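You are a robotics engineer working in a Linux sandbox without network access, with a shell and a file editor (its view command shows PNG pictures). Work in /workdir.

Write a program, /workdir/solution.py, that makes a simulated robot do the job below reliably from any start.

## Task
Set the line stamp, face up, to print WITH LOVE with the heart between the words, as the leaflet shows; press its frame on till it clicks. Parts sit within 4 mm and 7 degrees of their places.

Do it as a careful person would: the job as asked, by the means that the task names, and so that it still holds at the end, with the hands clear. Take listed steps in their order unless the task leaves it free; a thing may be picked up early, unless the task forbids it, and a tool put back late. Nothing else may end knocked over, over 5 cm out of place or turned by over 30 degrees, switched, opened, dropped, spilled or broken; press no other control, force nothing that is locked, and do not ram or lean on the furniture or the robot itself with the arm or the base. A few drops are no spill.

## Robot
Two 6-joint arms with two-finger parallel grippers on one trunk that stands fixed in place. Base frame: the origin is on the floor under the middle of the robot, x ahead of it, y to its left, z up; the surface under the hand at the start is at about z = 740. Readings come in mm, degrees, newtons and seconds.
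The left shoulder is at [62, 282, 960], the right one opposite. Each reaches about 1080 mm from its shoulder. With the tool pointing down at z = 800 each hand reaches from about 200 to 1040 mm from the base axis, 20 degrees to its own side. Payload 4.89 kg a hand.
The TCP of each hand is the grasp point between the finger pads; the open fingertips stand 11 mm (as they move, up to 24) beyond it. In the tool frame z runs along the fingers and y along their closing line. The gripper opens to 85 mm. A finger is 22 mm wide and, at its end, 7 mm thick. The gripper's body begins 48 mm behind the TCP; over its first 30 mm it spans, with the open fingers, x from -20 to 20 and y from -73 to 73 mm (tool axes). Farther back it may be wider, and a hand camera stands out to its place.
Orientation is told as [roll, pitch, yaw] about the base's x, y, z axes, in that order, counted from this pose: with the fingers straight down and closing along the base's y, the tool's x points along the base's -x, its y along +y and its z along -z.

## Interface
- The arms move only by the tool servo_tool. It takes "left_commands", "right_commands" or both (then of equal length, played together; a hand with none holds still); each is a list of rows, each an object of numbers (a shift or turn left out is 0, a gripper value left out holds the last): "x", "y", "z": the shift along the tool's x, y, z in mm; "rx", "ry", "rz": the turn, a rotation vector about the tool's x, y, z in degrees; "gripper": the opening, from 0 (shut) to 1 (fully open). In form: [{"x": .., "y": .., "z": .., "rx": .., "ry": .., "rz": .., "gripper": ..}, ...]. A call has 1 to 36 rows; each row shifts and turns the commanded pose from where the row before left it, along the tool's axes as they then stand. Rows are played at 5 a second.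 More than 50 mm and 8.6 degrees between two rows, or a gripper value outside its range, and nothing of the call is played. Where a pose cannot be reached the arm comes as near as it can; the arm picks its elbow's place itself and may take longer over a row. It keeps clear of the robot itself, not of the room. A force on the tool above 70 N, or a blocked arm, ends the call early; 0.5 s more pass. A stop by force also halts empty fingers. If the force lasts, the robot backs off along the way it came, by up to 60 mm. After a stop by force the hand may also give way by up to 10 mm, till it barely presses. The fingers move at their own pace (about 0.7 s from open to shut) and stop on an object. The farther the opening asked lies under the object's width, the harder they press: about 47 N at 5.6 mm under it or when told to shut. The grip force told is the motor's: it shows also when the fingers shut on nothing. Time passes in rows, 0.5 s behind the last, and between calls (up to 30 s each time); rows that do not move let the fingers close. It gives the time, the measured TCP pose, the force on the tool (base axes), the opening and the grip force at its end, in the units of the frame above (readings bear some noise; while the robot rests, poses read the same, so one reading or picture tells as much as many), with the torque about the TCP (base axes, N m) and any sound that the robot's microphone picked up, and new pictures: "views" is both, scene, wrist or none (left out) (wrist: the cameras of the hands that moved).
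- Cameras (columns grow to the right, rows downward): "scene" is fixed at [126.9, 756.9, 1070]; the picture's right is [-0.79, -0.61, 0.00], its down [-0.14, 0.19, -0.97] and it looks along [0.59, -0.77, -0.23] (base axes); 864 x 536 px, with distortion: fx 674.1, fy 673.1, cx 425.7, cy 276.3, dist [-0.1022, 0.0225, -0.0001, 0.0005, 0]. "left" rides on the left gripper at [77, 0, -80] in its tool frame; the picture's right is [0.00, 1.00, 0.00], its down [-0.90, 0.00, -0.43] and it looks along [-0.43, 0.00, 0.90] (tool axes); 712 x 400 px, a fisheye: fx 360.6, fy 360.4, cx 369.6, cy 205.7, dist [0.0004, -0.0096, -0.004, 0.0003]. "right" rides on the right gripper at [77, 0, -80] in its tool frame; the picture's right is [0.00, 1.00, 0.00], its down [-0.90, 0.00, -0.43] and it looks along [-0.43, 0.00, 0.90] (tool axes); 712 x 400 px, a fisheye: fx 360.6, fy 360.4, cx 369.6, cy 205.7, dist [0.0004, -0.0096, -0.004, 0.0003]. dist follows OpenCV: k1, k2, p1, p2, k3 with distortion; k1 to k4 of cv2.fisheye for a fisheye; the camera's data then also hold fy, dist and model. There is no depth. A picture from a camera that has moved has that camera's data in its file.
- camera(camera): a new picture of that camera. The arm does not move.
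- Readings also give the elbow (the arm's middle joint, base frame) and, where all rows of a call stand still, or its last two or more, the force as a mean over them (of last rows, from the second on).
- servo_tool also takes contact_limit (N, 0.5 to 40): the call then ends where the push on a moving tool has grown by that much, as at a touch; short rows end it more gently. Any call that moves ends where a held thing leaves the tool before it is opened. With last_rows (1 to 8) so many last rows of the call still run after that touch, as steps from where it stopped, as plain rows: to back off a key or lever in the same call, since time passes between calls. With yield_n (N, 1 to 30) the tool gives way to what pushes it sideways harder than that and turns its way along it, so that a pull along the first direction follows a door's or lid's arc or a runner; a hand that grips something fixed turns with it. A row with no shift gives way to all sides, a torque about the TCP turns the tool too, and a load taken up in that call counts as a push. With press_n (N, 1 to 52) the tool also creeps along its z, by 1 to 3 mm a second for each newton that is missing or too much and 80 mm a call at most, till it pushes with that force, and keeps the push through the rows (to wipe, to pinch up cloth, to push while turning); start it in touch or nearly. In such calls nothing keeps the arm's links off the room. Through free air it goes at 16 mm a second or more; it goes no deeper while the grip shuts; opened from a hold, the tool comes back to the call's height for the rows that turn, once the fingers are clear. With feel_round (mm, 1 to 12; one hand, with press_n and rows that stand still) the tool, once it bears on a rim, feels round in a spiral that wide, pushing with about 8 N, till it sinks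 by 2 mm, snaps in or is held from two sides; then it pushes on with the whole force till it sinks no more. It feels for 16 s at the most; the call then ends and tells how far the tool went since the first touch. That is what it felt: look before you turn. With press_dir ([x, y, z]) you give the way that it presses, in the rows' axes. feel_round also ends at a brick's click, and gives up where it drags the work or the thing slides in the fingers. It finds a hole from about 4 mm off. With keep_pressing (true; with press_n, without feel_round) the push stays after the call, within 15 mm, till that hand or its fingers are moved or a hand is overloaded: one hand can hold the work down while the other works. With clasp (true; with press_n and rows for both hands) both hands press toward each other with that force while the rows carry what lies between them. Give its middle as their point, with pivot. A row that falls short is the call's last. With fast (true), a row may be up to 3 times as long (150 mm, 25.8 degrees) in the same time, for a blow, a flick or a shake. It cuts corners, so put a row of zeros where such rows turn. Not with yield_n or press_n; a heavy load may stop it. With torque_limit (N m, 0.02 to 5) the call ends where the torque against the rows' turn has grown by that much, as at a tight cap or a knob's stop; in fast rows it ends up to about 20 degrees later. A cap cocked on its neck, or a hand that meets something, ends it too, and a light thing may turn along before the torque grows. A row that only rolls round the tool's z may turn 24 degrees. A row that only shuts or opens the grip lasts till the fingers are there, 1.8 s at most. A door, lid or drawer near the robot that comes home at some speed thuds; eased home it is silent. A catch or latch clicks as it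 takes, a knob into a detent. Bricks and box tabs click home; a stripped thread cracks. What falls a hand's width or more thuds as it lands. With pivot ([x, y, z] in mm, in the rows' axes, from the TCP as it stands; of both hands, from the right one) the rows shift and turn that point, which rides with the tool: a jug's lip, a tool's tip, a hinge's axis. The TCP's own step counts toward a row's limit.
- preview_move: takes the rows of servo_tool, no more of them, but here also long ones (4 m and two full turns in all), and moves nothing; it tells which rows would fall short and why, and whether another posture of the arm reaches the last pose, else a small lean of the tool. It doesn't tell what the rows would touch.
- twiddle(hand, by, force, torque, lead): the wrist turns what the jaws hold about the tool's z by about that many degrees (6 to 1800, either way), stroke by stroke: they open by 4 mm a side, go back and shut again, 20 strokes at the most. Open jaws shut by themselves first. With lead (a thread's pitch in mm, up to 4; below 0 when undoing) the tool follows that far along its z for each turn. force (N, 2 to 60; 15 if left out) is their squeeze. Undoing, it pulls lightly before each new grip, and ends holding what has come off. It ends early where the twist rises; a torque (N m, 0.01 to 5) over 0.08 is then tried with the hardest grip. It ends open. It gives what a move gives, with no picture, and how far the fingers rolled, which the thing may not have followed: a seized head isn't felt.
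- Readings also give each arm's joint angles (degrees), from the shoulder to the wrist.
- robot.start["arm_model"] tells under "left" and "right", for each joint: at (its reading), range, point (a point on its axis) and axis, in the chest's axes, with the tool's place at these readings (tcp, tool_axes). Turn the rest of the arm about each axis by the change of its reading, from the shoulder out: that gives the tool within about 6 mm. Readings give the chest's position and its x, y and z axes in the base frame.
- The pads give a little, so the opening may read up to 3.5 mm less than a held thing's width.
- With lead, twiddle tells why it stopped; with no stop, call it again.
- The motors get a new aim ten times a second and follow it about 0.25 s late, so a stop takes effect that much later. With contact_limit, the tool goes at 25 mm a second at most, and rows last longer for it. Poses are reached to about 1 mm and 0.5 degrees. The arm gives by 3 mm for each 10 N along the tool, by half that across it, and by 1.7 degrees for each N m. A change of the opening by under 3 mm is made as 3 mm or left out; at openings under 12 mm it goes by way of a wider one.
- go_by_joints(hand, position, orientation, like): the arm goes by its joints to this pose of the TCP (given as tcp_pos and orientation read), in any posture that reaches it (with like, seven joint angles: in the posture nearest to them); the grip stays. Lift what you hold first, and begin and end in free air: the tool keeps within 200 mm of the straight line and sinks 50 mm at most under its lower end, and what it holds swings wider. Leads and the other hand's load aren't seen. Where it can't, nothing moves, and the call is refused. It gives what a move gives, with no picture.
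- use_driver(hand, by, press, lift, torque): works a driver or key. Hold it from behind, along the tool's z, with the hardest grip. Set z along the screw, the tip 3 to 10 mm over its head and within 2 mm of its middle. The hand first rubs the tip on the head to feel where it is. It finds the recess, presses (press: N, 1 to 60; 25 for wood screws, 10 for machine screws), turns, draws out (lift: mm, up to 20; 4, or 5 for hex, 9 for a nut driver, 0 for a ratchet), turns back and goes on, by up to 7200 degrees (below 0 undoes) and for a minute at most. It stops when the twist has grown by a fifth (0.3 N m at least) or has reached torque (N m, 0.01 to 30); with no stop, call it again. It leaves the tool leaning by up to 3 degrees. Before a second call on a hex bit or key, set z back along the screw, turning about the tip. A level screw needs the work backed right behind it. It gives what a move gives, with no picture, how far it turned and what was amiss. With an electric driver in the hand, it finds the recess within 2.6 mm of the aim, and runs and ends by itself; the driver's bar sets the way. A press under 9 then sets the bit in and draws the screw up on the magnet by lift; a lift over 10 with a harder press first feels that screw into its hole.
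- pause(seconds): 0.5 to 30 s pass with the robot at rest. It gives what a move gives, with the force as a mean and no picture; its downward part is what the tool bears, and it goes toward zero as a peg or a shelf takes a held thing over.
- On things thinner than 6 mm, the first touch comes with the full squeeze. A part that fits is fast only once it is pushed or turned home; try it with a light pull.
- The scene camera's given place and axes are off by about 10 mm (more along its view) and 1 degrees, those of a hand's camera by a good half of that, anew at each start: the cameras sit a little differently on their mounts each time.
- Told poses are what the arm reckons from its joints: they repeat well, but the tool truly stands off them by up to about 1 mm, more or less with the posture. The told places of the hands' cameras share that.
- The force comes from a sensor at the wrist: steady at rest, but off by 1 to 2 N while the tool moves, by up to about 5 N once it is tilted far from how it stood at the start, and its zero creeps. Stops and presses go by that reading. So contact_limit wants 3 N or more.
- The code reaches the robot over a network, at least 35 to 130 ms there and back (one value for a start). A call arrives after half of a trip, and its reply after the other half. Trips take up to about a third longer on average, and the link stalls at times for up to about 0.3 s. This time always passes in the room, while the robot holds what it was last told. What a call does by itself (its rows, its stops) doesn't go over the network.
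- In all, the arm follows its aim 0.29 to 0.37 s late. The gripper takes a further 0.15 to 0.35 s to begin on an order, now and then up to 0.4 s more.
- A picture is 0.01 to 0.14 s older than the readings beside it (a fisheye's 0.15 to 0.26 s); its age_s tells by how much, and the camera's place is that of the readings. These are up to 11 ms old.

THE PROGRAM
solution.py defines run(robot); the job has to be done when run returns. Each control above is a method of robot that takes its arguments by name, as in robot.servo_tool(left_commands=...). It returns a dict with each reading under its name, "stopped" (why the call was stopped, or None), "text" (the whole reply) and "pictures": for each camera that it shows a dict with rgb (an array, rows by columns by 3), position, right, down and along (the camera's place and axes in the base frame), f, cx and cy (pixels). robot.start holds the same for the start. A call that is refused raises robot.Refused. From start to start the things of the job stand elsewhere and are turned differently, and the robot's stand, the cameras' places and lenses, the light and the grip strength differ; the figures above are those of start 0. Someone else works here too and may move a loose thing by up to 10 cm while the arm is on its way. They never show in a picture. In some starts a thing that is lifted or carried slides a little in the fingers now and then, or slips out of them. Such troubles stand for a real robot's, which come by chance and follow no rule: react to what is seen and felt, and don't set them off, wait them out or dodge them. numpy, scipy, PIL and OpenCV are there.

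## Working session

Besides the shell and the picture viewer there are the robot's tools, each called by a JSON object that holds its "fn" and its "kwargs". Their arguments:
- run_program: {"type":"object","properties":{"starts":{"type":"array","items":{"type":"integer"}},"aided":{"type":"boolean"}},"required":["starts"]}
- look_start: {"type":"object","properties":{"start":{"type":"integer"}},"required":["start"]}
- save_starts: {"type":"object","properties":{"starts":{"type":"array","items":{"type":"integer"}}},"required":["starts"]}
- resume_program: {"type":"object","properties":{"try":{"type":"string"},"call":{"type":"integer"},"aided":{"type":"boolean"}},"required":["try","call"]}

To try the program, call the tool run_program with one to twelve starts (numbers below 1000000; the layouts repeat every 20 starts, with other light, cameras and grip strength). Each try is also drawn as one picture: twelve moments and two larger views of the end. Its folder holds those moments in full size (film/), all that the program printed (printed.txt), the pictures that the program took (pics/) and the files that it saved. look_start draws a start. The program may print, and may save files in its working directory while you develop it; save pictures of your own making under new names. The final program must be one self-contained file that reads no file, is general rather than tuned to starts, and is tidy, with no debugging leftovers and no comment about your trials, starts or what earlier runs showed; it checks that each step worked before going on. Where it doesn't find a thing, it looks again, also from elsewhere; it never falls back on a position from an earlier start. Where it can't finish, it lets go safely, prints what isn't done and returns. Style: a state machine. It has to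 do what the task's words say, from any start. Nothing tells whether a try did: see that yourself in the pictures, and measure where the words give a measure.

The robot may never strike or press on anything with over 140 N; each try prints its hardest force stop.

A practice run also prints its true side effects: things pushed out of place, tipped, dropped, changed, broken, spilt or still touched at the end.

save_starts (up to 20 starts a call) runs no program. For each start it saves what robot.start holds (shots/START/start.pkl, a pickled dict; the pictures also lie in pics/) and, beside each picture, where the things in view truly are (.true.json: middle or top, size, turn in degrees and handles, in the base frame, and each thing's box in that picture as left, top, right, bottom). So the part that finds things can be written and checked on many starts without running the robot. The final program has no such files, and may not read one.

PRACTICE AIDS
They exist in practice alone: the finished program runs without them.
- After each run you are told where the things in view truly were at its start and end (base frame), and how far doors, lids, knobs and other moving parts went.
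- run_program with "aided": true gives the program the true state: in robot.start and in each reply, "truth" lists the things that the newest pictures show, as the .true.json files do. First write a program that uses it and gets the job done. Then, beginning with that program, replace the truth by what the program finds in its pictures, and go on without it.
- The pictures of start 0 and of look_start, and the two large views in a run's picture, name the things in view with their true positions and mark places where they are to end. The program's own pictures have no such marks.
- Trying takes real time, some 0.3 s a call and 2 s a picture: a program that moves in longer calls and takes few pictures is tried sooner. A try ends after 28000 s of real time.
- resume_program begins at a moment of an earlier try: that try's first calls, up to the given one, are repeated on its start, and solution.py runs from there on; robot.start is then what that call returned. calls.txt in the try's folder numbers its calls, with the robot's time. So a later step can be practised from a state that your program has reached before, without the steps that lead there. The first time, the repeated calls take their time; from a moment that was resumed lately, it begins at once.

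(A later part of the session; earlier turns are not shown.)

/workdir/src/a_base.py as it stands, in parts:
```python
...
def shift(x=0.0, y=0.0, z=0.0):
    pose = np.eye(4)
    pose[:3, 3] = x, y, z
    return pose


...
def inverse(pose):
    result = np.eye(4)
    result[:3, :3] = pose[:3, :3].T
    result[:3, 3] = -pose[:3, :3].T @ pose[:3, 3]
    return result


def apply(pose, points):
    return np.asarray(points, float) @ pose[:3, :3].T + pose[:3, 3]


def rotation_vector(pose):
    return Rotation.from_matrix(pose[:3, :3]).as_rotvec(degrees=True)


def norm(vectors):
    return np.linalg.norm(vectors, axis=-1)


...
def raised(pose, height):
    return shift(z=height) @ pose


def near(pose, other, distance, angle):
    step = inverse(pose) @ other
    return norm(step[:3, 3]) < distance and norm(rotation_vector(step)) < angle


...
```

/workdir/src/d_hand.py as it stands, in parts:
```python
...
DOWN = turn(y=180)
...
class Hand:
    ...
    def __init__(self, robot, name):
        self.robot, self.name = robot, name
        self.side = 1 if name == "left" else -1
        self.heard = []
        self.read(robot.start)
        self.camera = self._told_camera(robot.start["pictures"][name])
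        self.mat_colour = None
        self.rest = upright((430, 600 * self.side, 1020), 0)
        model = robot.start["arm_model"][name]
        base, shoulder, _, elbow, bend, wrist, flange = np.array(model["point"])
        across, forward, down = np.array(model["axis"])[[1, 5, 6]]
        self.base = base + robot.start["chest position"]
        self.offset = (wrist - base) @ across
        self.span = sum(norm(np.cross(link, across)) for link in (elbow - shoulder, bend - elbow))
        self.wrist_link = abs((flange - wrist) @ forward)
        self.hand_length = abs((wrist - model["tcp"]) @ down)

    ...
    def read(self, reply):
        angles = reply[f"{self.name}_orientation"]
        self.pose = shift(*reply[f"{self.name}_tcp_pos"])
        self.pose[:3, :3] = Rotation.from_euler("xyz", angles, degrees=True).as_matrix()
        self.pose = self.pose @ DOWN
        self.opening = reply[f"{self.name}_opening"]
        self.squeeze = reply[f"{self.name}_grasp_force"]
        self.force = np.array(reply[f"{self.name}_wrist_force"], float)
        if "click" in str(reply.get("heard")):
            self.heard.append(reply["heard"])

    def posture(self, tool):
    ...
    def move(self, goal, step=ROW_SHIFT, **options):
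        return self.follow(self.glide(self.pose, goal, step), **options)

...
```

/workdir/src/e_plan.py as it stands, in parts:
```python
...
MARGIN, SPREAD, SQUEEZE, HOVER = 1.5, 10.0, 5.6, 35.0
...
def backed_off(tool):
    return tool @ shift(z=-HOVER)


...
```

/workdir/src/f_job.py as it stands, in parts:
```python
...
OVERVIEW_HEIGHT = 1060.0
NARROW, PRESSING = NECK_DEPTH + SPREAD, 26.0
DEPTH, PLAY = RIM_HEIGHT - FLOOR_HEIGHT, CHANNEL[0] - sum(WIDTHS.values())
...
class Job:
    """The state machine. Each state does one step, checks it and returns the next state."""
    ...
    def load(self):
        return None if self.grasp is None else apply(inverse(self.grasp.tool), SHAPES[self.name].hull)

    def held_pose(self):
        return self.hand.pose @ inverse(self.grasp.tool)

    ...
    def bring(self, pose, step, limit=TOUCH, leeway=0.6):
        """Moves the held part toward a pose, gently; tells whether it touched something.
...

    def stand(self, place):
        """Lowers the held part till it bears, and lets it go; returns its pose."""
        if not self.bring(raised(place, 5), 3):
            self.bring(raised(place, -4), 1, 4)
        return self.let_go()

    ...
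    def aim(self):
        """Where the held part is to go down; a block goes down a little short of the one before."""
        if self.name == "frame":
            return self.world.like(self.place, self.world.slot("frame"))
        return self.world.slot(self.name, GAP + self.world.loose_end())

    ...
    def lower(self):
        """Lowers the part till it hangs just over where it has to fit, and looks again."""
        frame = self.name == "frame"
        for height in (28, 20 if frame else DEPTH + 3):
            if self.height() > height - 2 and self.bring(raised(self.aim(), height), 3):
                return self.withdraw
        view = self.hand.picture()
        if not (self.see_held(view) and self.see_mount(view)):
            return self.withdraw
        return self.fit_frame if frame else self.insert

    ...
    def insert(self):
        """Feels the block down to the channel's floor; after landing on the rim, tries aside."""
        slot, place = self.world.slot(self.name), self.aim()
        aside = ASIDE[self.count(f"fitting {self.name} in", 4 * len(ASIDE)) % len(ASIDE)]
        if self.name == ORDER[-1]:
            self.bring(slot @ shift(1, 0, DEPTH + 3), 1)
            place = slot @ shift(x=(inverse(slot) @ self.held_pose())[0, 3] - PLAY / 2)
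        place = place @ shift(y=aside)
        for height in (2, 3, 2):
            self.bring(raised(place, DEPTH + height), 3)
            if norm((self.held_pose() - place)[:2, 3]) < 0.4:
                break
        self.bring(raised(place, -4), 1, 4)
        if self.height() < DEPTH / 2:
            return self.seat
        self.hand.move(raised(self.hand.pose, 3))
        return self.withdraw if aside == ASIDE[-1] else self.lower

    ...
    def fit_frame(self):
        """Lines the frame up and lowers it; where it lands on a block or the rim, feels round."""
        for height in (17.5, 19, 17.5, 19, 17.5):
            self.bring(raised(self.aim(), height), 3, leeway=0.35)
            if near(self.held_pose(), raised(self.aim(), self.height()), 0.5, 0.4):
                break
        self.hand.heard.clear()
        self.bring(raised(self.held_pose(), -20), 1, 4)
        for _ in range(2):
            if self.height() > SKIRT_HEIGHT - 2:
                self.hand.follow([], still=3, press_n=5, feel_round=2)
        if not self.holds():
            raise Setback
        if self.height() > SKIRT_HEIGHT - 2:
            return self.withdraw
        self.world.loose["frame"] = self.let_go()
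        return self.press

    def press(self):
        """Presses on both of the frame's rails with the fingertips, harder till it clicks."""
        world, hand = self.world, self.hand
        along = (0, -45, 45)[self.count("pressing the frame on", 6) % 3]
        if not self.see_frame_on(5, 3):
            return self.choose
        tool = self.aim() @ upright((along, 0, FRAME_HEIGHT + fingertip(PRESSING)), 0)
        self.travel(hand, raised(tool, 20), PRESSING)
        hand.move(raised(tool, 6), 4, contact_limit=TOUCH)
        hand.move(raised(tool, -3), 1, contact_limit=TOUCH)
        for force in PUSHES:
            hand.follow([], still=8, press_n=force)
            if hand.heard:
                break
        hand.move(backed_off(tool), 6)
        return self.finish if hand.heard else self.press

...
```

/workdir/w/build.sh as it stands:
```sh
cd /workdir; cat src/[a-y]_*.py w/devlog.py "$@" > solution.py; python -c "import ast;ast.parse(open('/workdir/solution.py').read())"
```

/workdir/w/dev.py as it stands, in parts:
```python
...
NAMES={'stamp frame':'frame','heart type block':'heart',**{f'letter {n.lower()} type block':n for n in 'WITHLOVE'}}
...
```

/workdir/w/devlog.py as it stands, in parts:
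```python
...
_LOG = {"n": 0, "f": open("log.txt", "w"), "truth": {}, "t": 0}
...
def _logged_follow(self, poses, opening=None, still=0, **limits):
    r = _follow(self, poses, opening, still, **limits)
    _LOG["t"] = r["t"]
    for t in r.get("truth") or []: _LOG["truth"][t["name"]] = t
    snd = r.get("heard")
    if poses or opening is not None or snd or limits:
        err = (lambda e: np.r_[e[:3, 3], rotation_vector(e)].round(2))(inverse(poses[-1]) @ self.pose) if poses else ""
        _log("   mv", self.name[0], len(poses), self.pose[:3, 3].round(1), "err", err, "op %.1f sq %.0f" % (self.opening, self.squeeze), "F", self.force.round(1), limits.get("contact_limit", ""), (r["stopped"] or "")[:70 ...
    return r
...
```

```bash
cd /workdir && cat runs/017_start2/log.txt | cut -c1-220
```

```text
CARRY frame t=0 cpu=1
   mv r 1 [619.6 -62.1 812.5] err [ 0.65 -0.58  0.51  0.    0.   -0.05] op 46.1 sq 25 F [ 0.2  0.  -0.8]   
   view 1 right
   fit frame 0.69/271 [636.9 -72.6 788.8 -31.3   0.2] moved [ 0.22  0.24 -0.64 -0.    0.23  0.2 ]
   fit stamp 0.65/741 [637.9 -72.4 740.  -31.3   0. ] moved [ 0.27  0.3   0.    0.   -0.    0.29]
LOWER frame t=466 cpu=1
   mv r 1 [621.  -61.5 810.4] err [-0.19  0.61 -0.74 -0.   -0.    0.  ] op 46.1 sq 24 F [-0.2 -0.3 -0.6] 5.0  
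   mv r 3 [619.8 -62.  801.5] err [ 0.57 -0.44  0.16  0.   -0.    0.  ] op 46.1 sq 25 F [ 0.  -0.2 -0.7] 5.0  
   view 2 right
   fit frame 0.70/270 [637.2 -72.5 778.1 -31.3   0.2] moved [-0.03 -0.02  0.1  -0.   -0.05  0.01]
   fit stamp 0.62/648 [638.  -72.4 740.  -31.2   0. ] moved [ 0.11  0.1   0.   -0.   -0.    0.02]
FIT_FRAME frame t=469 cpu=1
   mv r 1 [620.9 -62.4 799.1] err [-0.43 -0.32 -0.04  0.1  -0.    0.  ] op 46.1 sq 25 F [ 0.4 -0.2 -0.6] 5.0  
   mv r 1 [621.2 -61.5 800.4] err [-0.21  0.56  0.16 -0.1  -0.   -0.  ] op 46.1 sq 25 F [-0.1 -0.1 -0.4] 5.0  
   mv r 1 [620.8 -62.6 798.9] err [-0.45 -0.54  0.16 -0.   -0.    0.  ] op 46.1 sq 25 F [-0.1 -0.1 -0.7] 5.0  
   mv r 1 [620.3 -60.9 801.4] err [ 0.86  0.64 -0.84 -0.   -0.    0.  ] op 46.1 sq 25 F [ 0.1 -0.4 -0.7] 5.0  
   mv r 1 [620.9 -62.7 798.7] err [-0.59 -0.58  0.36  0.1  -0.    0.  ] op 46.1 sq 25 F [-0.3  0.  -1. ] 5.0  
   mv r 20 [621.1 -62.6 783.2] err [-0.13  0.18 -4.5  -0.1  -0.   -0.  ] op 46.1 sq 25 F [ 0.3 -0.3  0.2] 4 stopped in row 19 (right hand): the force on the tool changed by as mu 
   mv r 0 [621.1 -62.7 783.2] err  op 56.3 sq 0 F [ 0.  -0.4 -0.4]   
   mv r 3 [621.1 -62.5 818. ] err [ 0.04  0.17  0.2  -0.1  -0.   -0.  ] op 56.3 sq 0 F [ 0.2 -0.2 -0.6]   
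PRESS frame t=482 cpu=1
   view 3 right
   fit stamp 0.72/716 [637.9 -73.  740.  -31.3   0. ] moved [ 0.23 -0.61  0.   -0.   -0.   -0.07]
   fit frame 0.80/168 [638.2 -73.2 758.9 -31.4   0. ] moved [ 0.41  0.04  0.93  0.03 -0.   -0.13]
   mv r 1 [637.7 -73.1 810.5] err [ 0.11 -0.15  0.12  0.   -0.09  0.2 ] op 26.4 sq 0 F [-0.4  0.  -0.2]   
   mv r 4 [638.  -73.  796.8] err [-0.1   0.1  -0.18  0.   -0.09 -0.3 ] op 26.4 sq 0 F [ 0.  -0.1 -0.1] 5.0  
   mv r 10 [638.  -73.1 792. ] err [-0.15  0.01 -4.38  0.    0.01  0.2 ] op 26.4 sq 0 F [-0.1 -0.1  0.6] 5.0 stopped in row 10 (right hand): the force on the tool changed by as mu 
   mv r 0 [638.8 -73.1 791.7] err  op 26.9 sq 1 F [-3.  -1.8 11.1]   
   mv r 0 [638.5 -72.9 790.7] err  op 23.2 sq 4 F [-5.3 -2.5 19.5]   snap
   mv r 0 [638.8 -72.7 790.5] err  op 23.2 sq 4 F [-4.3 -2.3 30.2]   
   mv r 0 [639.5 -72.4 790.2] err  op 24.0 sq 6 F [-6.4 -3.6 39.4]   
   mv r 0 [639.9 -72.2 790.1] err  op 24.0 sq 7 F [-7.2 -1.8 49.6]   
   mv r 6 [641.  -72.3 791.1] err [-2.3   2.25 34.52 -0.3  -0.39  0.2 ] op 22.7 sq 0 F [0.  0.1 2.9]  stopped in row 3 (right hand): the held thing left the tool; the comma 
PRESS frame t=500 cpu=2
   view 4 right
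   fit stamp 0.69/601 [639.1 -72.7 740.  -31.4   0. ] moved [ 0.87  0.88  0.   -0.   -0.   -0.08]
   fit frame 0.88/92 [639.  -72.9 758.2 -31.6   0.3] moved [ 0.03 -0.15  0.16  0.01 -0.24 -0.22]
   mv r 3 [600.6 -49.9 809.1] err [-0.28 -0.54  1.52 -0.2   0.11  0.12] op 25.9 sq 0 F [-0.1 -0.4 -0.1]   
   mv r 4 [600.9 -49.  796.8] err [-0.07  0.39 -0.18 -0.2   0.11  0.12] op 25.9 sq 0 F [-0.2 -0.3 -0.1] 5.0  
   mv r 10 [601.3 -49.  790.9] err [-0.41  0.6  -3.28  0.3   0.01  0.12] op 25.9 sq 0 F [ 0.  -0.4  0.8] 5.0 stopped in row 10 (right hand): the force on the tool changed by as mu 
   mv r 0 [601.4 -49.  790.5] err  op 25.9 sq 0 F [-1.1  0.3 11.5]   
   mv r 0 [601.5 -48.4 790.3] err  op 26.9 sq 3 F [-3.2 -0.4 19.8]   
   mv r 0 [601.7 -48.3 790.4] err  op 24.3 sq 10 F [-3.3 -2.4 30.5]   
   mv r 0 [602.  -48.1 790.3] err  op 24.3 sq 10 F [-4.3 -1.1 39.1]   
   mv r 0 [602.5 -48.1 790.1] err  op 24.3 sq 9 F [-6.5 -2.4 50.1]   
   mv r 6 [603.3 -48.9 791. ] err [-2.06  1.72 34.62 -0.3  -0.19  0.02] op 25.3 sq 0 F [-0.3 -0.1  3.1]  stopped in row 3 (right hand): the held thing left the tool; the comma 
PRESS frame t=520 cpu=2
   view 5 right
   fit stamp 0.68/416 [640.8 -72.6 740.  -31.6   0. ] moved [ 1.44  0.99 -0.   -0.   -0.   -0.19]
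   fit frame 0.74/129 [640.9 -72.8 758.5 -31.6   0.3] moved [ 0.2  -0.13  0.44 -0.02 -0.29 -0.07]
   mv r 4 [679.6 -96.7 809.2] err [-0.65 -0.19  1.44 -0.2   0.01 -0.17] op 25.6 sq 0 F [-0.4 -0.1 -0.4]   
   mv r 4 [678.3 -96.2 797.2] err [ 0.71 -0.45 -0.56  0.4  -0.09  0.33] op 25.6 sq 0 F [-0.2 -0.3 -0.2] 5.0  
   mv r 10 [679.6 -95.6 791.1] err [-0.08  0.74 -3.46 -0.1   0.01 -0.17] op 25.6 sq 0 F [ 0.1 -0.3  0.3] 5.0 stopped in row 10 (right hand): the force on the tool changed by as mu 
   mv r 0 [679.8 -95.4 790.7] err  op 25.9 sq 1 F [-3.  -1.1 12.3]   
   mv r 0 [679.7 -95.5 790.3] err  op 25.9 sq 2 F [-3.4  0.  18.8]   
   mv r 0 [680.5 -95.1 790.1] err  op 26.9 sq 5 F [-6.6 -1.  31.1]   
   mv r 0 [681.  -95.2 790.1] err  op 25.3 sq 8 F [-6.2 -3.  38.9]   
   mv r 0 [681.5 -94.9 790.1] err  op 25.3 sq 7 F [-8.1 -1.7 49.4]   
   mv r 6 [682.3 -95.4 791.2] err [-2.28  2.33 34.44 -0.8  -0.38 -0.37] op 23.2 sq 0 F [0.2 0.4 4.1]  stopped in row 3 (right hand): the held thing left the tool; the comma 
PRESS frame t=541 cpu=3
   view 6 right
   fit stamp 0.63/532 [641.8 -72.7 740.  -31.6   0. ] moved [ 0.91  0.45  0.01 -0.   -0.01 -0.08]
   fit frame 0.79/73 [642.3 -72.9 758.  -31.8   0.2] moved [ 0.53  0.08 -0.06 -0.17 -0.15 -0.12]
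   mv r 3 [641.4 -73.4 809.6] err [-0.01 -0.79  1.03  0.   -0.18  0.06] op 26.4 sq 0 F [ 0.3  0.2 -0.4]   
   mv r 4 [641.9 -72.7 797.1] err [-0.06  0.07 -0.47  0.1   0.32  0.06] op 26.4 sq 0 F [-0.5 -0.1 -0.2] 5.0  
   mv r 10 [642.1 -72.3 790.9] err [-0.03  0.52 -3.27  0.   -0.08  0.06] op 26.4 sq 0 F [-0.1 -0.3  0.5] 5.0 stopped in row 10 (right hand): the force on the tool changed by as mu 
   mv r 0 [642.4 -72.1 790.6] err  op 26.9 sq 1 F [-2.7 -1.5 11. ]   
   mv r 0 [643.  -71.7 790.5] err  op 23.2 sq 4 F [-3.2 -0.3 19.4]   
   mv r 0 [643.3 -71.7 790.3] err  op 23.2 sq 5 F [-5.2 -1.4 30.4]   
   mv r 0 [643.7 -71.3 790.2] err  op 24.0 sq 7 F [-5.9 -3.3 40.7]   
   mv r 0 [644.2 -71.1 790.1] err  op 24.0 sq 8 F [-6.9 -2.  51.4]   
   mv r 6 [639.5 -74.5 802. ] err [ 1.03 -2.72 23.63  0.    0.12  0.06] op 25.9 sq 0 F [-0.2 -0.1 -0.5]  stopped in row 6 (right hand): the held thing left the tool; the comma 
PRESS frame t=561 cpu=3
   view 7 right
   fit stamp 0.62/729 [640.3 -74.  740.  -31.6   0. ] moved [-0.64 -1.9   0.   -0.   -0.    0.09]
   fit frame 0.77/104 [640.9 -74.1 757.8 -31.6   0.2] moved [ 0.6   0.22 -0.25 -0.23 -0.02 -0.05]
   mv r 3 [602.2 -50.6 810.9] err [-0.32  0.02 -0.28  0.    0.02  0.14] op 25.9 sq 0 F [ 0.3 -0.3 -0.5]   
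   mv r 4 [602.1 -50.5 796.4] err [-0.18  0.06  0.22  0.    0.12  0.14] op 25.9 sq 0 F [-0.3 -0.2 -0.2] 5.0  
   mv r 9 [602.1 -50.6 790.9] err [-0.24 -0.03 -3.28  0.    0.12 -0.36] op 25.9 sq 0 F [-0.2 -0.5  0.2] 5.0 stopped in row 8 (right hand): the force on the tool changed by as muc 
   mv r 0 [602.3 -50.3 790.5] err  op 26.4 sq 1 F [-3.  -1.8 11.2]   
   mv r 0 [602.4 -49.5 790.7] err  op 23.2 sq 4 F [-2.6 -2.7 20.1]   
   mv r 0 [602.7 -49.4 790.5] err  op 23.2 sq 5 F [-3.8 -2.2 30.2]   
   mv r 0 [603.4 -49.2 790.2] err  op 23.7 sq 6 F [-6.1 -3.3 39.6]   
   mv r 0 [603.8 -49.  790.1] err  op 24.0 sq 7 F [-7.  -1.8 49.8]   
   mv r 6 [604.8 -49.6 790.9] err [-2.01  2.24 34.72 -0.6  -0.48 -0.06] op 22.4 sq 0 F [0.1 0.4 4. ]  stopped in row 3 (right hand): the held thing left the tool; the comma 
PRESS frame t=580 cpu=3
   view 8 right
   fit stamp 0.64/403 [641.9 -73.8 740.  -31.7   0. ] moved [ 1.27  1.06 -0.   -0.   -0.   -0.17]
   fit frame 0.79/75 [642.2 -73.9 758.2 -31.8   0.3] moved [ 0.32 -0.01  0.19 -0.02 -0.24 -0.07]
   mv r 4 [680.9 -97.5 809.6] err [-0.65  0.31  1.06  0.3   0.22 -0.22] op 26.4 sq 0 F [-0.6 -0.6 -0.4]   
   mv r 4 [679.6 -97.6 796.8] err [ 0.4  -0.46 -0.14 -0.3  -0.28  0.28] op 26.4 sq 0 F [ 0.  -0.3 -0.1] 5.0  
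   mv r 10 [679.6 -97.7 790.9] err [ 0.35 -0.54 -3.24 -0.2   0.23 -0.22] op 26.4 sq 0 F [-0.2 -0.5  0.7] 5.0 stopped in row 10 (right hand): the force on the tool changed by as mu 
   mv r 0 [679.9 -97.4 790.5] err  op 26.9 sq 1 F [-3.4 -1.7 12.8]   
   mv r 0 [680.2 -97.2 790.5] err  op 23.2 sq 5 F [-4.8 -2.3 19.4]   
   mv r 0 [680.4 -97.1 790.3] err  op 23.2 sq 5 F [-3.9 -1.4 29.1]   
   mv r 0 [680.9 -96.8 790.2] err  op 23.7 sq 7 F [-6.4 -2.5 39.7]   
   mv r 0 [681.5 -96.5 790.2] err  op 24.0 sq 8 F [-8.3 -3.  49.6]   
   mv r 6 [678.8 -98.  801.6] err [ 0.87 -1.22 24.06  0.   -0.08  0.48] op 26.4 sq 0 F [-0.3 -0.4 -0.2]  stopped in row 6 (right hand): the held thing left the tool; the comma 
PRESS frame t=600 cpu=4
WIND_UP frame t=600 cpu=4
   mv r 16 [ 430.  -599.7 1020.6] err [-0.   0.3 -0.6 -0.1 -0.   0.3] op 26.4 sq 0 F [ 0.2  0.  -0.5]   
```

```bash
cd /workdir && python - <<'E'
p='src/f_job.py'; s=open(p).read()
s=s.replace("NECK_DEPTH + SPREAD, 26.0","NECK_DEPTH + SPREAD, 28.0")
s=s.replace('''    def stand(self, place):''','''    def line_up(self, place, heights, leeway=0.6):
        """Steps down through `heights` till the held part hangs right over a place.

        The arm overshoots small corrections, so each step makes only half of one.
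        """
        for height in heights:
            miss = (self.held_pose() - place)[:3, 3]
            if near(self.held_pose(), raised(place, miss[2]), 0.3, leeway):
                break
            self.bring(shift(*miss[:2] / 2 * (norm(miss[:2]) < 1.2), height) @ place, 3, leeway=leeway)

    def stand(self, place):''')
s=s.replace("for height in (28, 20 if frame else DEPTH + 3):","for height in (28, 22 if frame else DEPTH + 6):")
s=s.replace("self.bring(slot @ shift(1, 0, DEPTH + 3), 1)","self.bring(slot @ shift(1, 0, DEPTH + 6), 1)")
s=s.replace('''        place = place @ shift(y=aside)
        for height in (2, 3, 2):
            self.bring(raised(place, DEPTH + height), 3)
            if norm((self.held_pose() - place)[:2, 3]) < 0.4:
                break
        self.bring(raised(place, -4), 1, 4)
''','''        self.line_up(place @ shift(y=aside), DEPTH + np.arange(5, 1, -1))
        self.bring(raised(self.held_pose(), -4 - self.height()), 1, 4)
''')
s=s.replace('''        self.hand.move(raised(self.hand.pose, 3))
''','''        self.hand.move(raised(self.hand.pose, 8), 4)
''')
s=s.replace('''        for height in (17.5, 19, 17.5, 19, 17.5):
            self.bring(raised(self.aim(), height), 3, leeway=0.35)
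            if near(self.held_pose(), raised(self.aim(), self.height()), 0.5, 0.4):
                break
        self.hand.heard.clear()
        self.bring(raised(self.held_pose(), -20), 1, 4)
''','''        self.line_up(self.aim(), range(21, 15, -1), leeway=0.35)
        self.hand.snapped = False
        self.bring(raised(self.held_pose(), -3 - self.height()), 1, 4)
''')
s=s.replace('''            if hand.heard:
                break
        hand.move(backed_off(tool), 6)
        return self.finish if hand.heard else self.press''','''            if hand.snapped:
                break
        hand.move(backed_off(tool), 4, opening=PRESSING + 4)
        return self.finish if hand.snapped else self.press''')
s=s.replace("self.hand.heard.clear()","self.hand.snapped = False")
open(p,'w').write(s)
p='src/d_hand.py'; s=open(p).read()
s=s.replace("self.heard = []","self.snapped = False")
s=s.replace('''        self.force = np.array(reply[f"{self.name}_wrist_force"], float)
        if "click" in str(reply.get("heard")):
            self.heard.append(reply["heard"])
''','''        self.snapped |= any(sound in str(reply.get("heard")) for sound in ("snap", "click"))
''')
open(p,'w').write(s)
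p='w/devlog.py'; s=open(p).read()
s=s.replace('''self.force.round(1)''','''np.array(r[self.name + "_wrist_force"])''')
s+='''_run = Job.run
def _logged_run(self):
    _LOG["job"] = self; _run(self)
Job.run = _logged_run
'''
open(p,'w').write(s)
E
cat > w/sum.py <<'E'
import sys,glob,re
for a in sys.argv[1:]:
  for d in sorted(glob.glob(f'/workdir/runs/{int(a):03d}_*')):
    L=open(d+'/log.txt').read().split('\n')
    st=[l.split() for l in L if l[:1].isupper()]
    s=' '.join(x[0].lower() for x in st)
    out=[];i=0
    normal='choose devise approach pick inspect carry lower insert seat check_block'.split()
    names=[x[0].lower() for x in st]
    while i<len(st):
        if names[i:i+10]==normal: out.append('['+st[i+2][1]+']'); i+=10; continue
        j=i
        while j<len(st) and names[j]==names[i]: j+=1
        out.append(names[i]+(':'+st[i][1] if names[i] in('approach','recover') else '')+(f'*{j-i}' if j-i>1 else '')); i=j
    ev=[l.split()[-1] for l in L if re.search(r'(snap|click|thud|crack)\s*$',l)]
    print(d.split('/')[-1],st[-1][2],st[-1][3],' '.join(out),ev)
E
sh w/build.sh
```

```text
(no output)
```

{"fn": "run_program", "kwargs": {"starts": [0,1,3], "aided": true}}

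```text
start 0: the program ran to its end; ended at 575 s after 387 calls; force stops 0; side effects: none; picture: runs/018_start0/film.png
truly, at the start (base frame, mm): stamp mount middle [749.0, -56.0, 752.0], turned 11.0 degrees; letter w type block middle [747.0, 285.0, 758.0], turned 79.0 degrees; letter i type block middle [558.0, 240.0, 752.0], turned 7.0 degrees; letter t type block middle [617.0, 116.0, 756.0], turned -137.0 degrees; letter h type block middle [773.0, 138.0, 758.0], turned 65.0 degrees; heart type block middle [565.0, -92.0, 752.0], turned -94.0 degrees; letter l type block middle [716.0, 192.0, 758.0], turned -110.0 degrees; letter o type block middle [674.0, 388.0, 752.0], turned -3.0 degrees; letter v type block middle [635.0, 70.0, 752.0], turned -103.0 degrees; letter e type block middle [682.0, 277.0, 758.0], turned -117.0 degrees; stamp frame middle [713.0, -288.0, 757.0], turned -93.0 degrees; type board middle [711.0, 242.0, 743.0], turned -86.0 degrees; frame rest middle [713.0, -288.0, 746.0], turned -93.0 degrees
truly, at the end (base frame, mm): stamp mount middle [759.0, -56.0, 752.0], turned 11.0 degrees; letter w type block middle [823.0, -44.0, 767.0], turned 10.0 degrees; letter i type block middle [806.0, -47.0, 767.0], turned 10.0 degrees; letter t type block middle [793.0, -50.0, 767.0], turned 10.0 degrees; letter h type block middle [776.0, -53.0, 767.0], turned 10.0 degrees; heart type block middle [757.0, -56.0, 767.0], turned 11.0 degrees; letter l type block middle [740.0, -59.0, 767.0], turned 11.0 degrees; letter o type block middle [724.0, -63.0, 767.0], turned 11.0 degrees; letter v type block middle [706.0, -66.0, 767.0], turned 11.0 degrees; letter e type block middle [691.0, -69.0, 767.0], turned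 11.0 degrees; stamp frame middle [759.0, -56.0, 763.0], turned -170.0 degrees; front panel middle [633.0, -758.0, 779.0], turned 90.0 degrees; end wall middle [725.0, -727.0, 783.0], turned -90.0 degrees; pen divider middle [725.0, -771.0, 779.0], turned -90.0 degrees; panel rack middle [688.0, -837.0, 746.0], turned -90.0 degrees
The stamp is set and its frame has clicked on.

start 1: the program ran to its end; ended at 584 s after 387 calls; force stops 0; side effects: none; picture: runs/018_start1/film.png
truly, at the start (base frame, mm): stamp mount middle [723.0, -57.0, 752.0], turned 91.0 degrees; letter w type block middle [695.0, 284.0, 758.0], turned -141.0 degrees; letter i type block middle [665.0, 397.0, 752.0], turned -91.0 degrees; letter t type block middle [588.0, -17.0, 752.0], turned -113.0 degrees; letter h type block middle [496.0, 352.0, 752.0], turned -29.0 degrees; heart type block middle [654.0, 32.0, 752.0], turned -90.0 degrees; letter l type block middle [671.0, 211.0, 758.0], turned -102.0 degrees; letter o type block middle [742.0, 370.0, 755.0], turned -29.0 degrees; letter v type block middle [559.0, 88.0, 752.0], turned -8.0 degrees; letter e type block middle [621.0, 206.0, 758.0], turned 63.0 degrees; stamp frame middle [665.0, -369.0, 757.0], turned -118.0 degrees; type board middle [645.0, 247.0, 743.0], turned -90.0 degrees; frame rest middle [665.0, -369.0, 746.0], turned -118.0 degrees; line stamp leaflet middle [905.0, 18.0, 873.0], turned -90.0 degrees
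truly, at the end (base frame, mm): stamp mount middle [720.0, -65.0, 752.0], turned 92.0 degrees; letter w type block middle [722.0, -131.0, 767.0], turned -88.0 degrees; letter i type block middle [721.0, -114.0, 767.0], turned 92.0 degrees; letter t type block middle [721.0, -100.0, 767.0], turned -88.0 degrees; letter h type block middle [720.0, -83.0, 767.0], turned -88.0 degrees; heart type block middle [720.0, -64.0, 767.0], turned -88.0 degrees; letter l type block middle [719.0, -47.0, 767.0], turned -88.0 degrees; letter o type block middle [718.0, -31.0, 767.0], turned -88.0 degrees; letter v type block middle [718.0, -13.0, 767.0], turned -88.0 degrees; letter e type block middle [717.0, 3.0, 767.0], turned -88.0 degrees; stamp frame middle [720.0, -65.0, 763.0], turned -88.0 degrees; front panel middle [583.0, -758.0, 779.0], turned 90.0 degrees; pen divider middle [675.0, -771.0, 779.0], turned -90.0 degrees; panel rack middle [638.0, -837.0, 746.0], turned -90.0 degrees; frame rest middle [665.0, -369.0, 746.0], turned -118.0 degrees
The stamp is set and its frame has clicked on.

start 3: the program ran to its end; ended at 800 s after 522 calls; force stops 0; side effects: none; picture: runs/018_start3/film.png
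truly, at the start (base frame, mm): stamp mount middle [692.0, -26.0, 752.0], turned -88.0 degrees; letter w type block middle [622.0, 276.0, 758.0], turned -125.0 degrees; letter i type block middle [566.0, -50.0, 752.0], turned -76.0 degrees; letter t type block middle [527.0, 227.0, 756.0], turned 138.0 degrees; letter h type block middle [665.0, 109.0, 752.0], turned 146.0 degrees; heart type block middle [509.0, -59.0, 752.0], turned -152.0 degrees; letter l type block middle [688.0, 235.0, 758.0], turned -22.0 degrees; letter o type block middle [579.0, 15.0, 752.0], turned 51.0 degrees; letter v type block middle [778.0, 165.0, 748.0], turned 33.0 degrees; letter e type block middle [703.0, 314.0, 758.0], turned 115.0 degrees; stamp frame middle [695.0, -369.0, 757.0], turned -90.0 degrees; type board middle [645.0, 247.0, 743.0], turned -90.0 degrees; frame rest middle [695.0, -369.0, 746.0], turned -90.0 degrees; line stamp leaflet middle [903.0, -64.0, 873.0], turned -86.0 degrees
truly, at the end (base frame, mm): stamp mount middle [693.0, -32.0, 752.0], turned -88.0 degrees; letter w type block middle [695.0, -99.0, 767.0], turned -88.0 degrees; letter i type block middle [695.0, -82.0, 767.0], turned -88.0 degrees; letter t type block middle [694.0, -68.0, 767.0], turned -88.0 degrees; letter h type block middle [694.0, -51.0, 767.0], turned 92.0 degrees; heart type block middle [693.0, -32.0, 767.0], turned -88.0 degrees; letter l type block middle [692.0, -15.0, 767.0], turned -88.0 degrees; letter o type block middle [692.0, 2.0, 767.0], turned -88.0 degrees; letter v type block middle [692.0, 20.0, 767.0], turned -88.0 degrees; letter e type block middle [691.0, 37.0, 767.0], turned -88.0 degrees; stamp frame middle [693.0, -32.0, 763.0], turned 92.0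 degrees; front panel middle [583.0, -758.0, 779.0], turned 90.0 degrees; end wall middle [675.0, -727.0, 783.0], turned -90.0 degrees; pen divider middle [675.0, -771.0, 779.0], turned -90.0 degrees; panel rack middle [638.0, -837.0, 746.0], turned -90.0 degrees; frame rest middle [695.0, -369.0, 746.0], turned -90.0 degrees
The stamp is set and its frame has clicked on.
```

```bash
cd /workdir && python w/sum.py 18 19 20
```

```text
018_start0 t=570 cpu=54 survey identify*10 puzzle*2 [W] [I] [T] [H] choose devise approach:heart pick inspect carry inspect carry lower insert seat check_block choose devise approach:L identify*2 puzzle*2 choose survey identify*2 puzzle choose devise approach:L pick inspect carry inspect carry lower insert seat check_block [O] [V] [E] choose check_row devise approach:frame pick inspect carry lower fit_frame press finish wind_up ['snap']
018_start1 t=579 cpu=54 survey identify*10 puzzle*2 choose devise approach:W identify*2 puzzle*2 choose survey identify*2 puzzle choose devise approach:W pick inspect carry inspect carry lower insert seat check_block [I] [T] [H] [heart] [L] [O] [V] [E] choose check_row devise approach:frame pick inspect carry lower fit_frame press finish wind_up ['snap']
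018_start3 t=794 cpu=91 survey identify*10 puzzle*3 choose devise approach:W pick inspect carry inspect put_down identify*2 puzzle [W] [I] [T] [H] [heart] [L] [O] choose devise approach:V pick inspect put_down identify*2 puzzle*2 choose devise approach:V pick inspect put_down identify*2 puzzle [V] choose devise approach:E identify*2 puzzle*2 choose survey identify*2 puzzle choose devise approach:E pick inspect carry recover:E identify*2 puzzle*2 choose survey identify*2 puzzle*2 choose devise approach:E pick inspect put_down identify*2 puzzle*2 choose devise approach:E pick inspect put_down identify*2 puzzle [E] choose check_row devise approach:frame pick inspect carry lower fit_frame press finish wind_up ['snap']
```

View /workdir/runs/018_start3/film.png

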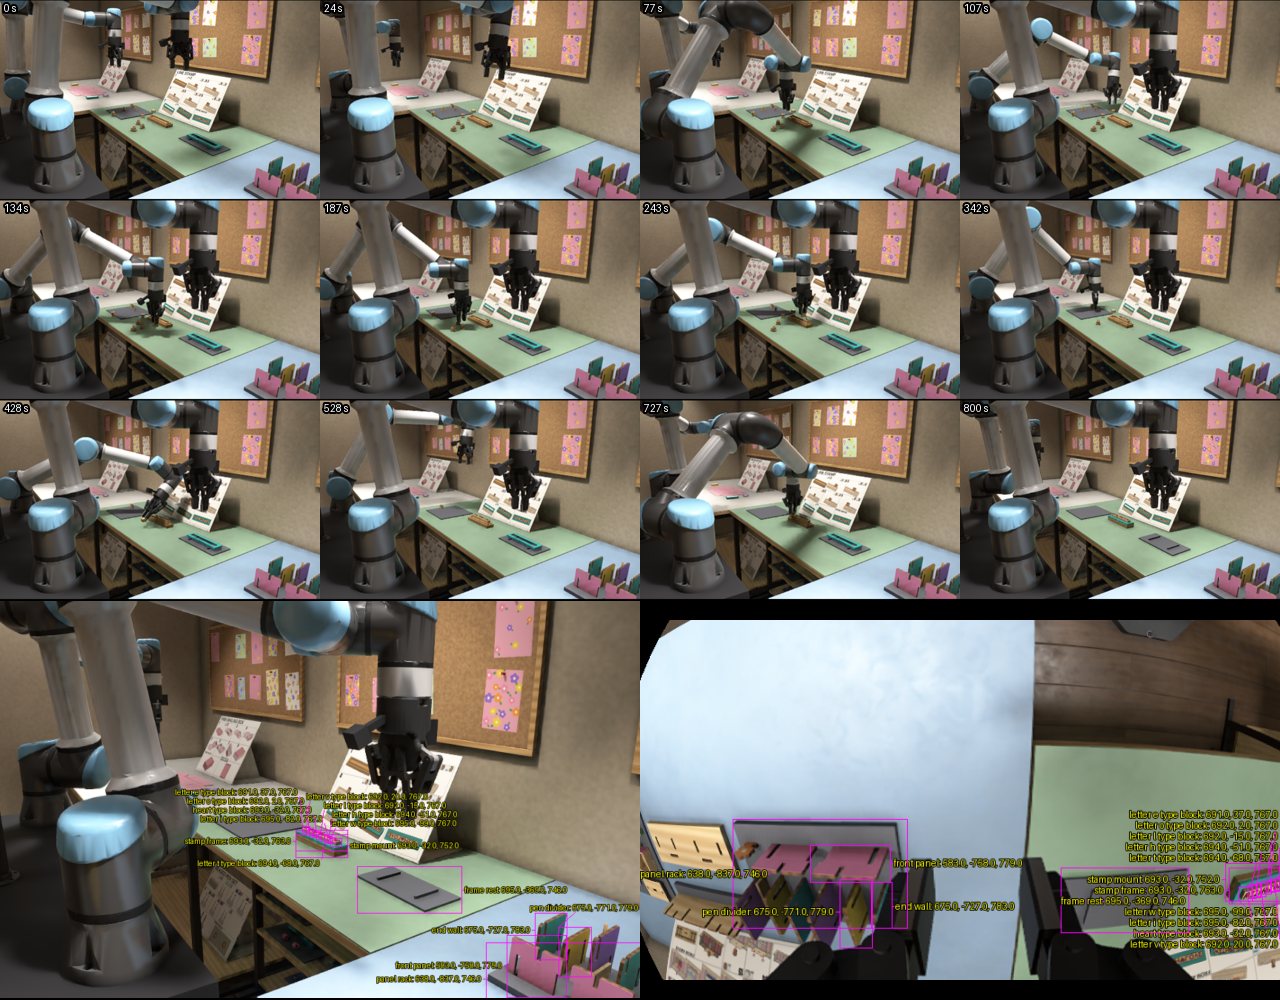

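```bash
cd /workdir && cat > w/held.py <<'E'
exec(open('w/dev.py').read())
INV={v:k for k,v in NAMES.items()}
import re
for d in sys.argv[1:]:
  for f in sorted(glob.glob(f'runs/{d}/v*.pkl')):
    D=pickle.load(open(f,'rb'))
    if D['state']=='inspect' and D['grasp']:
        n=int(f[-7:-4]); P=pickle.load(open(f[:-7]+'%03d.pkl'%(n-1),'rb'))
        if P['state']!='carry': continue
        nm=D['part']; t=D['truth'].get(INV[nm]); 
        print(d,n-1,nm,'before',inverse(P['grasp'][0])[:3,3],'after',inverse(D['grasp'][0])[:3,3],rotation_vector(DOWN@inverse(D['grasp'][0])).round(0),'true',apply(inverse(D['pose']),t['centre']),t.get('tilt'))
E
python w/held.py 018_start0 018_start1 018_start3
```

```text
018_start0 41 heart before [-3.03 -0.09 34.85] after [-3.03 -0.16 37.38] [ 0. -0.  0.] true [-2.76  0.33 25.78] 0
018_start0 59 L before [-5.45 -0.03 35.11] after [-5.45  0.01 38.62] [-0. -0.  0.] true [-6.45 -0.12 26.74] 1
018_start1 32 W before [-0.98 -0.17 35.35] after [-0.98  0.31 38.91] [ 0. -0. -0.] true [-1.3   0.06 27.8 ] 1
018_start3 22 W before [-1.77 -0.01 34.94] after [-1.77 -0.01 34.94] [ 0. -0. -0.] true [-0.72 -0.7  26.19] 1
```

```bash
cd /workdir; ls; wc -l src/*.py; cat w/build.sh; cat w/sum.py; ls runs | tail -20; df -h /workdir | tail -1
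```

```text
pics
runs
shots
solution.py
src
start0
w
  268 src/a_base.py
  278 src/b_view.py
  246 src/c_find.py
  132 src/d_hand.py
  330 src/e_plan.py
  487 src/f_job.py
 1741 total
cd /workdir; cat src/[a-y]_*.py w/devlog.py "$@" > solution.py; python -c "import ast;ast.parse(open('/workdir/solution.py').read())"
import sys,glob,re
for a in sys.argv[1:]:
  for d in sorted(glob.glob(f'/workdir/runs/{int(a):03d}_*')):
    L=open(d+'/log.txt').read().split('\n')
    st=[l.split() for l in L if l[:1].isupper()]
    s=' '.join(x[0].lower() for x in st)
    out=[];i=0
    normal='choose devise approach pick inspect carry lower insert seat check_block'.split()
    names=[x[0].lower() for x in st]
    while i<len(st):
        if names[i:i+10]==normal: out.append('['+st[i+2][1]+']'); i+=10; continue
        j=i
        while j<len(st) and names[j]==names[i]: j+=1
        out.append(names[i]+(':'+st[i][1] if names[i] in('approach','recover') else '')+(f'*{j-i}' if j-i>1 else '')); i=j
    ev=[l.split()[-1] for l in L if re.search(r'(snap|click|thud|crack)\s*$',l)]
    print(d.split('/')[-1],st[-1][2],st[-1][3],' '.join(out),ev)
008_start13
008_start14
008_start15
008_start16
008_start17
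008_start18
008_start19
009_start16
009_start3
010_start3
011_start0
012_start2
013_start2
014_start2
015_start2
016_start2
017_start2
018_start0
018_start1
018_start3
/dev/vda        252G  2.3G   79G   3% /
```

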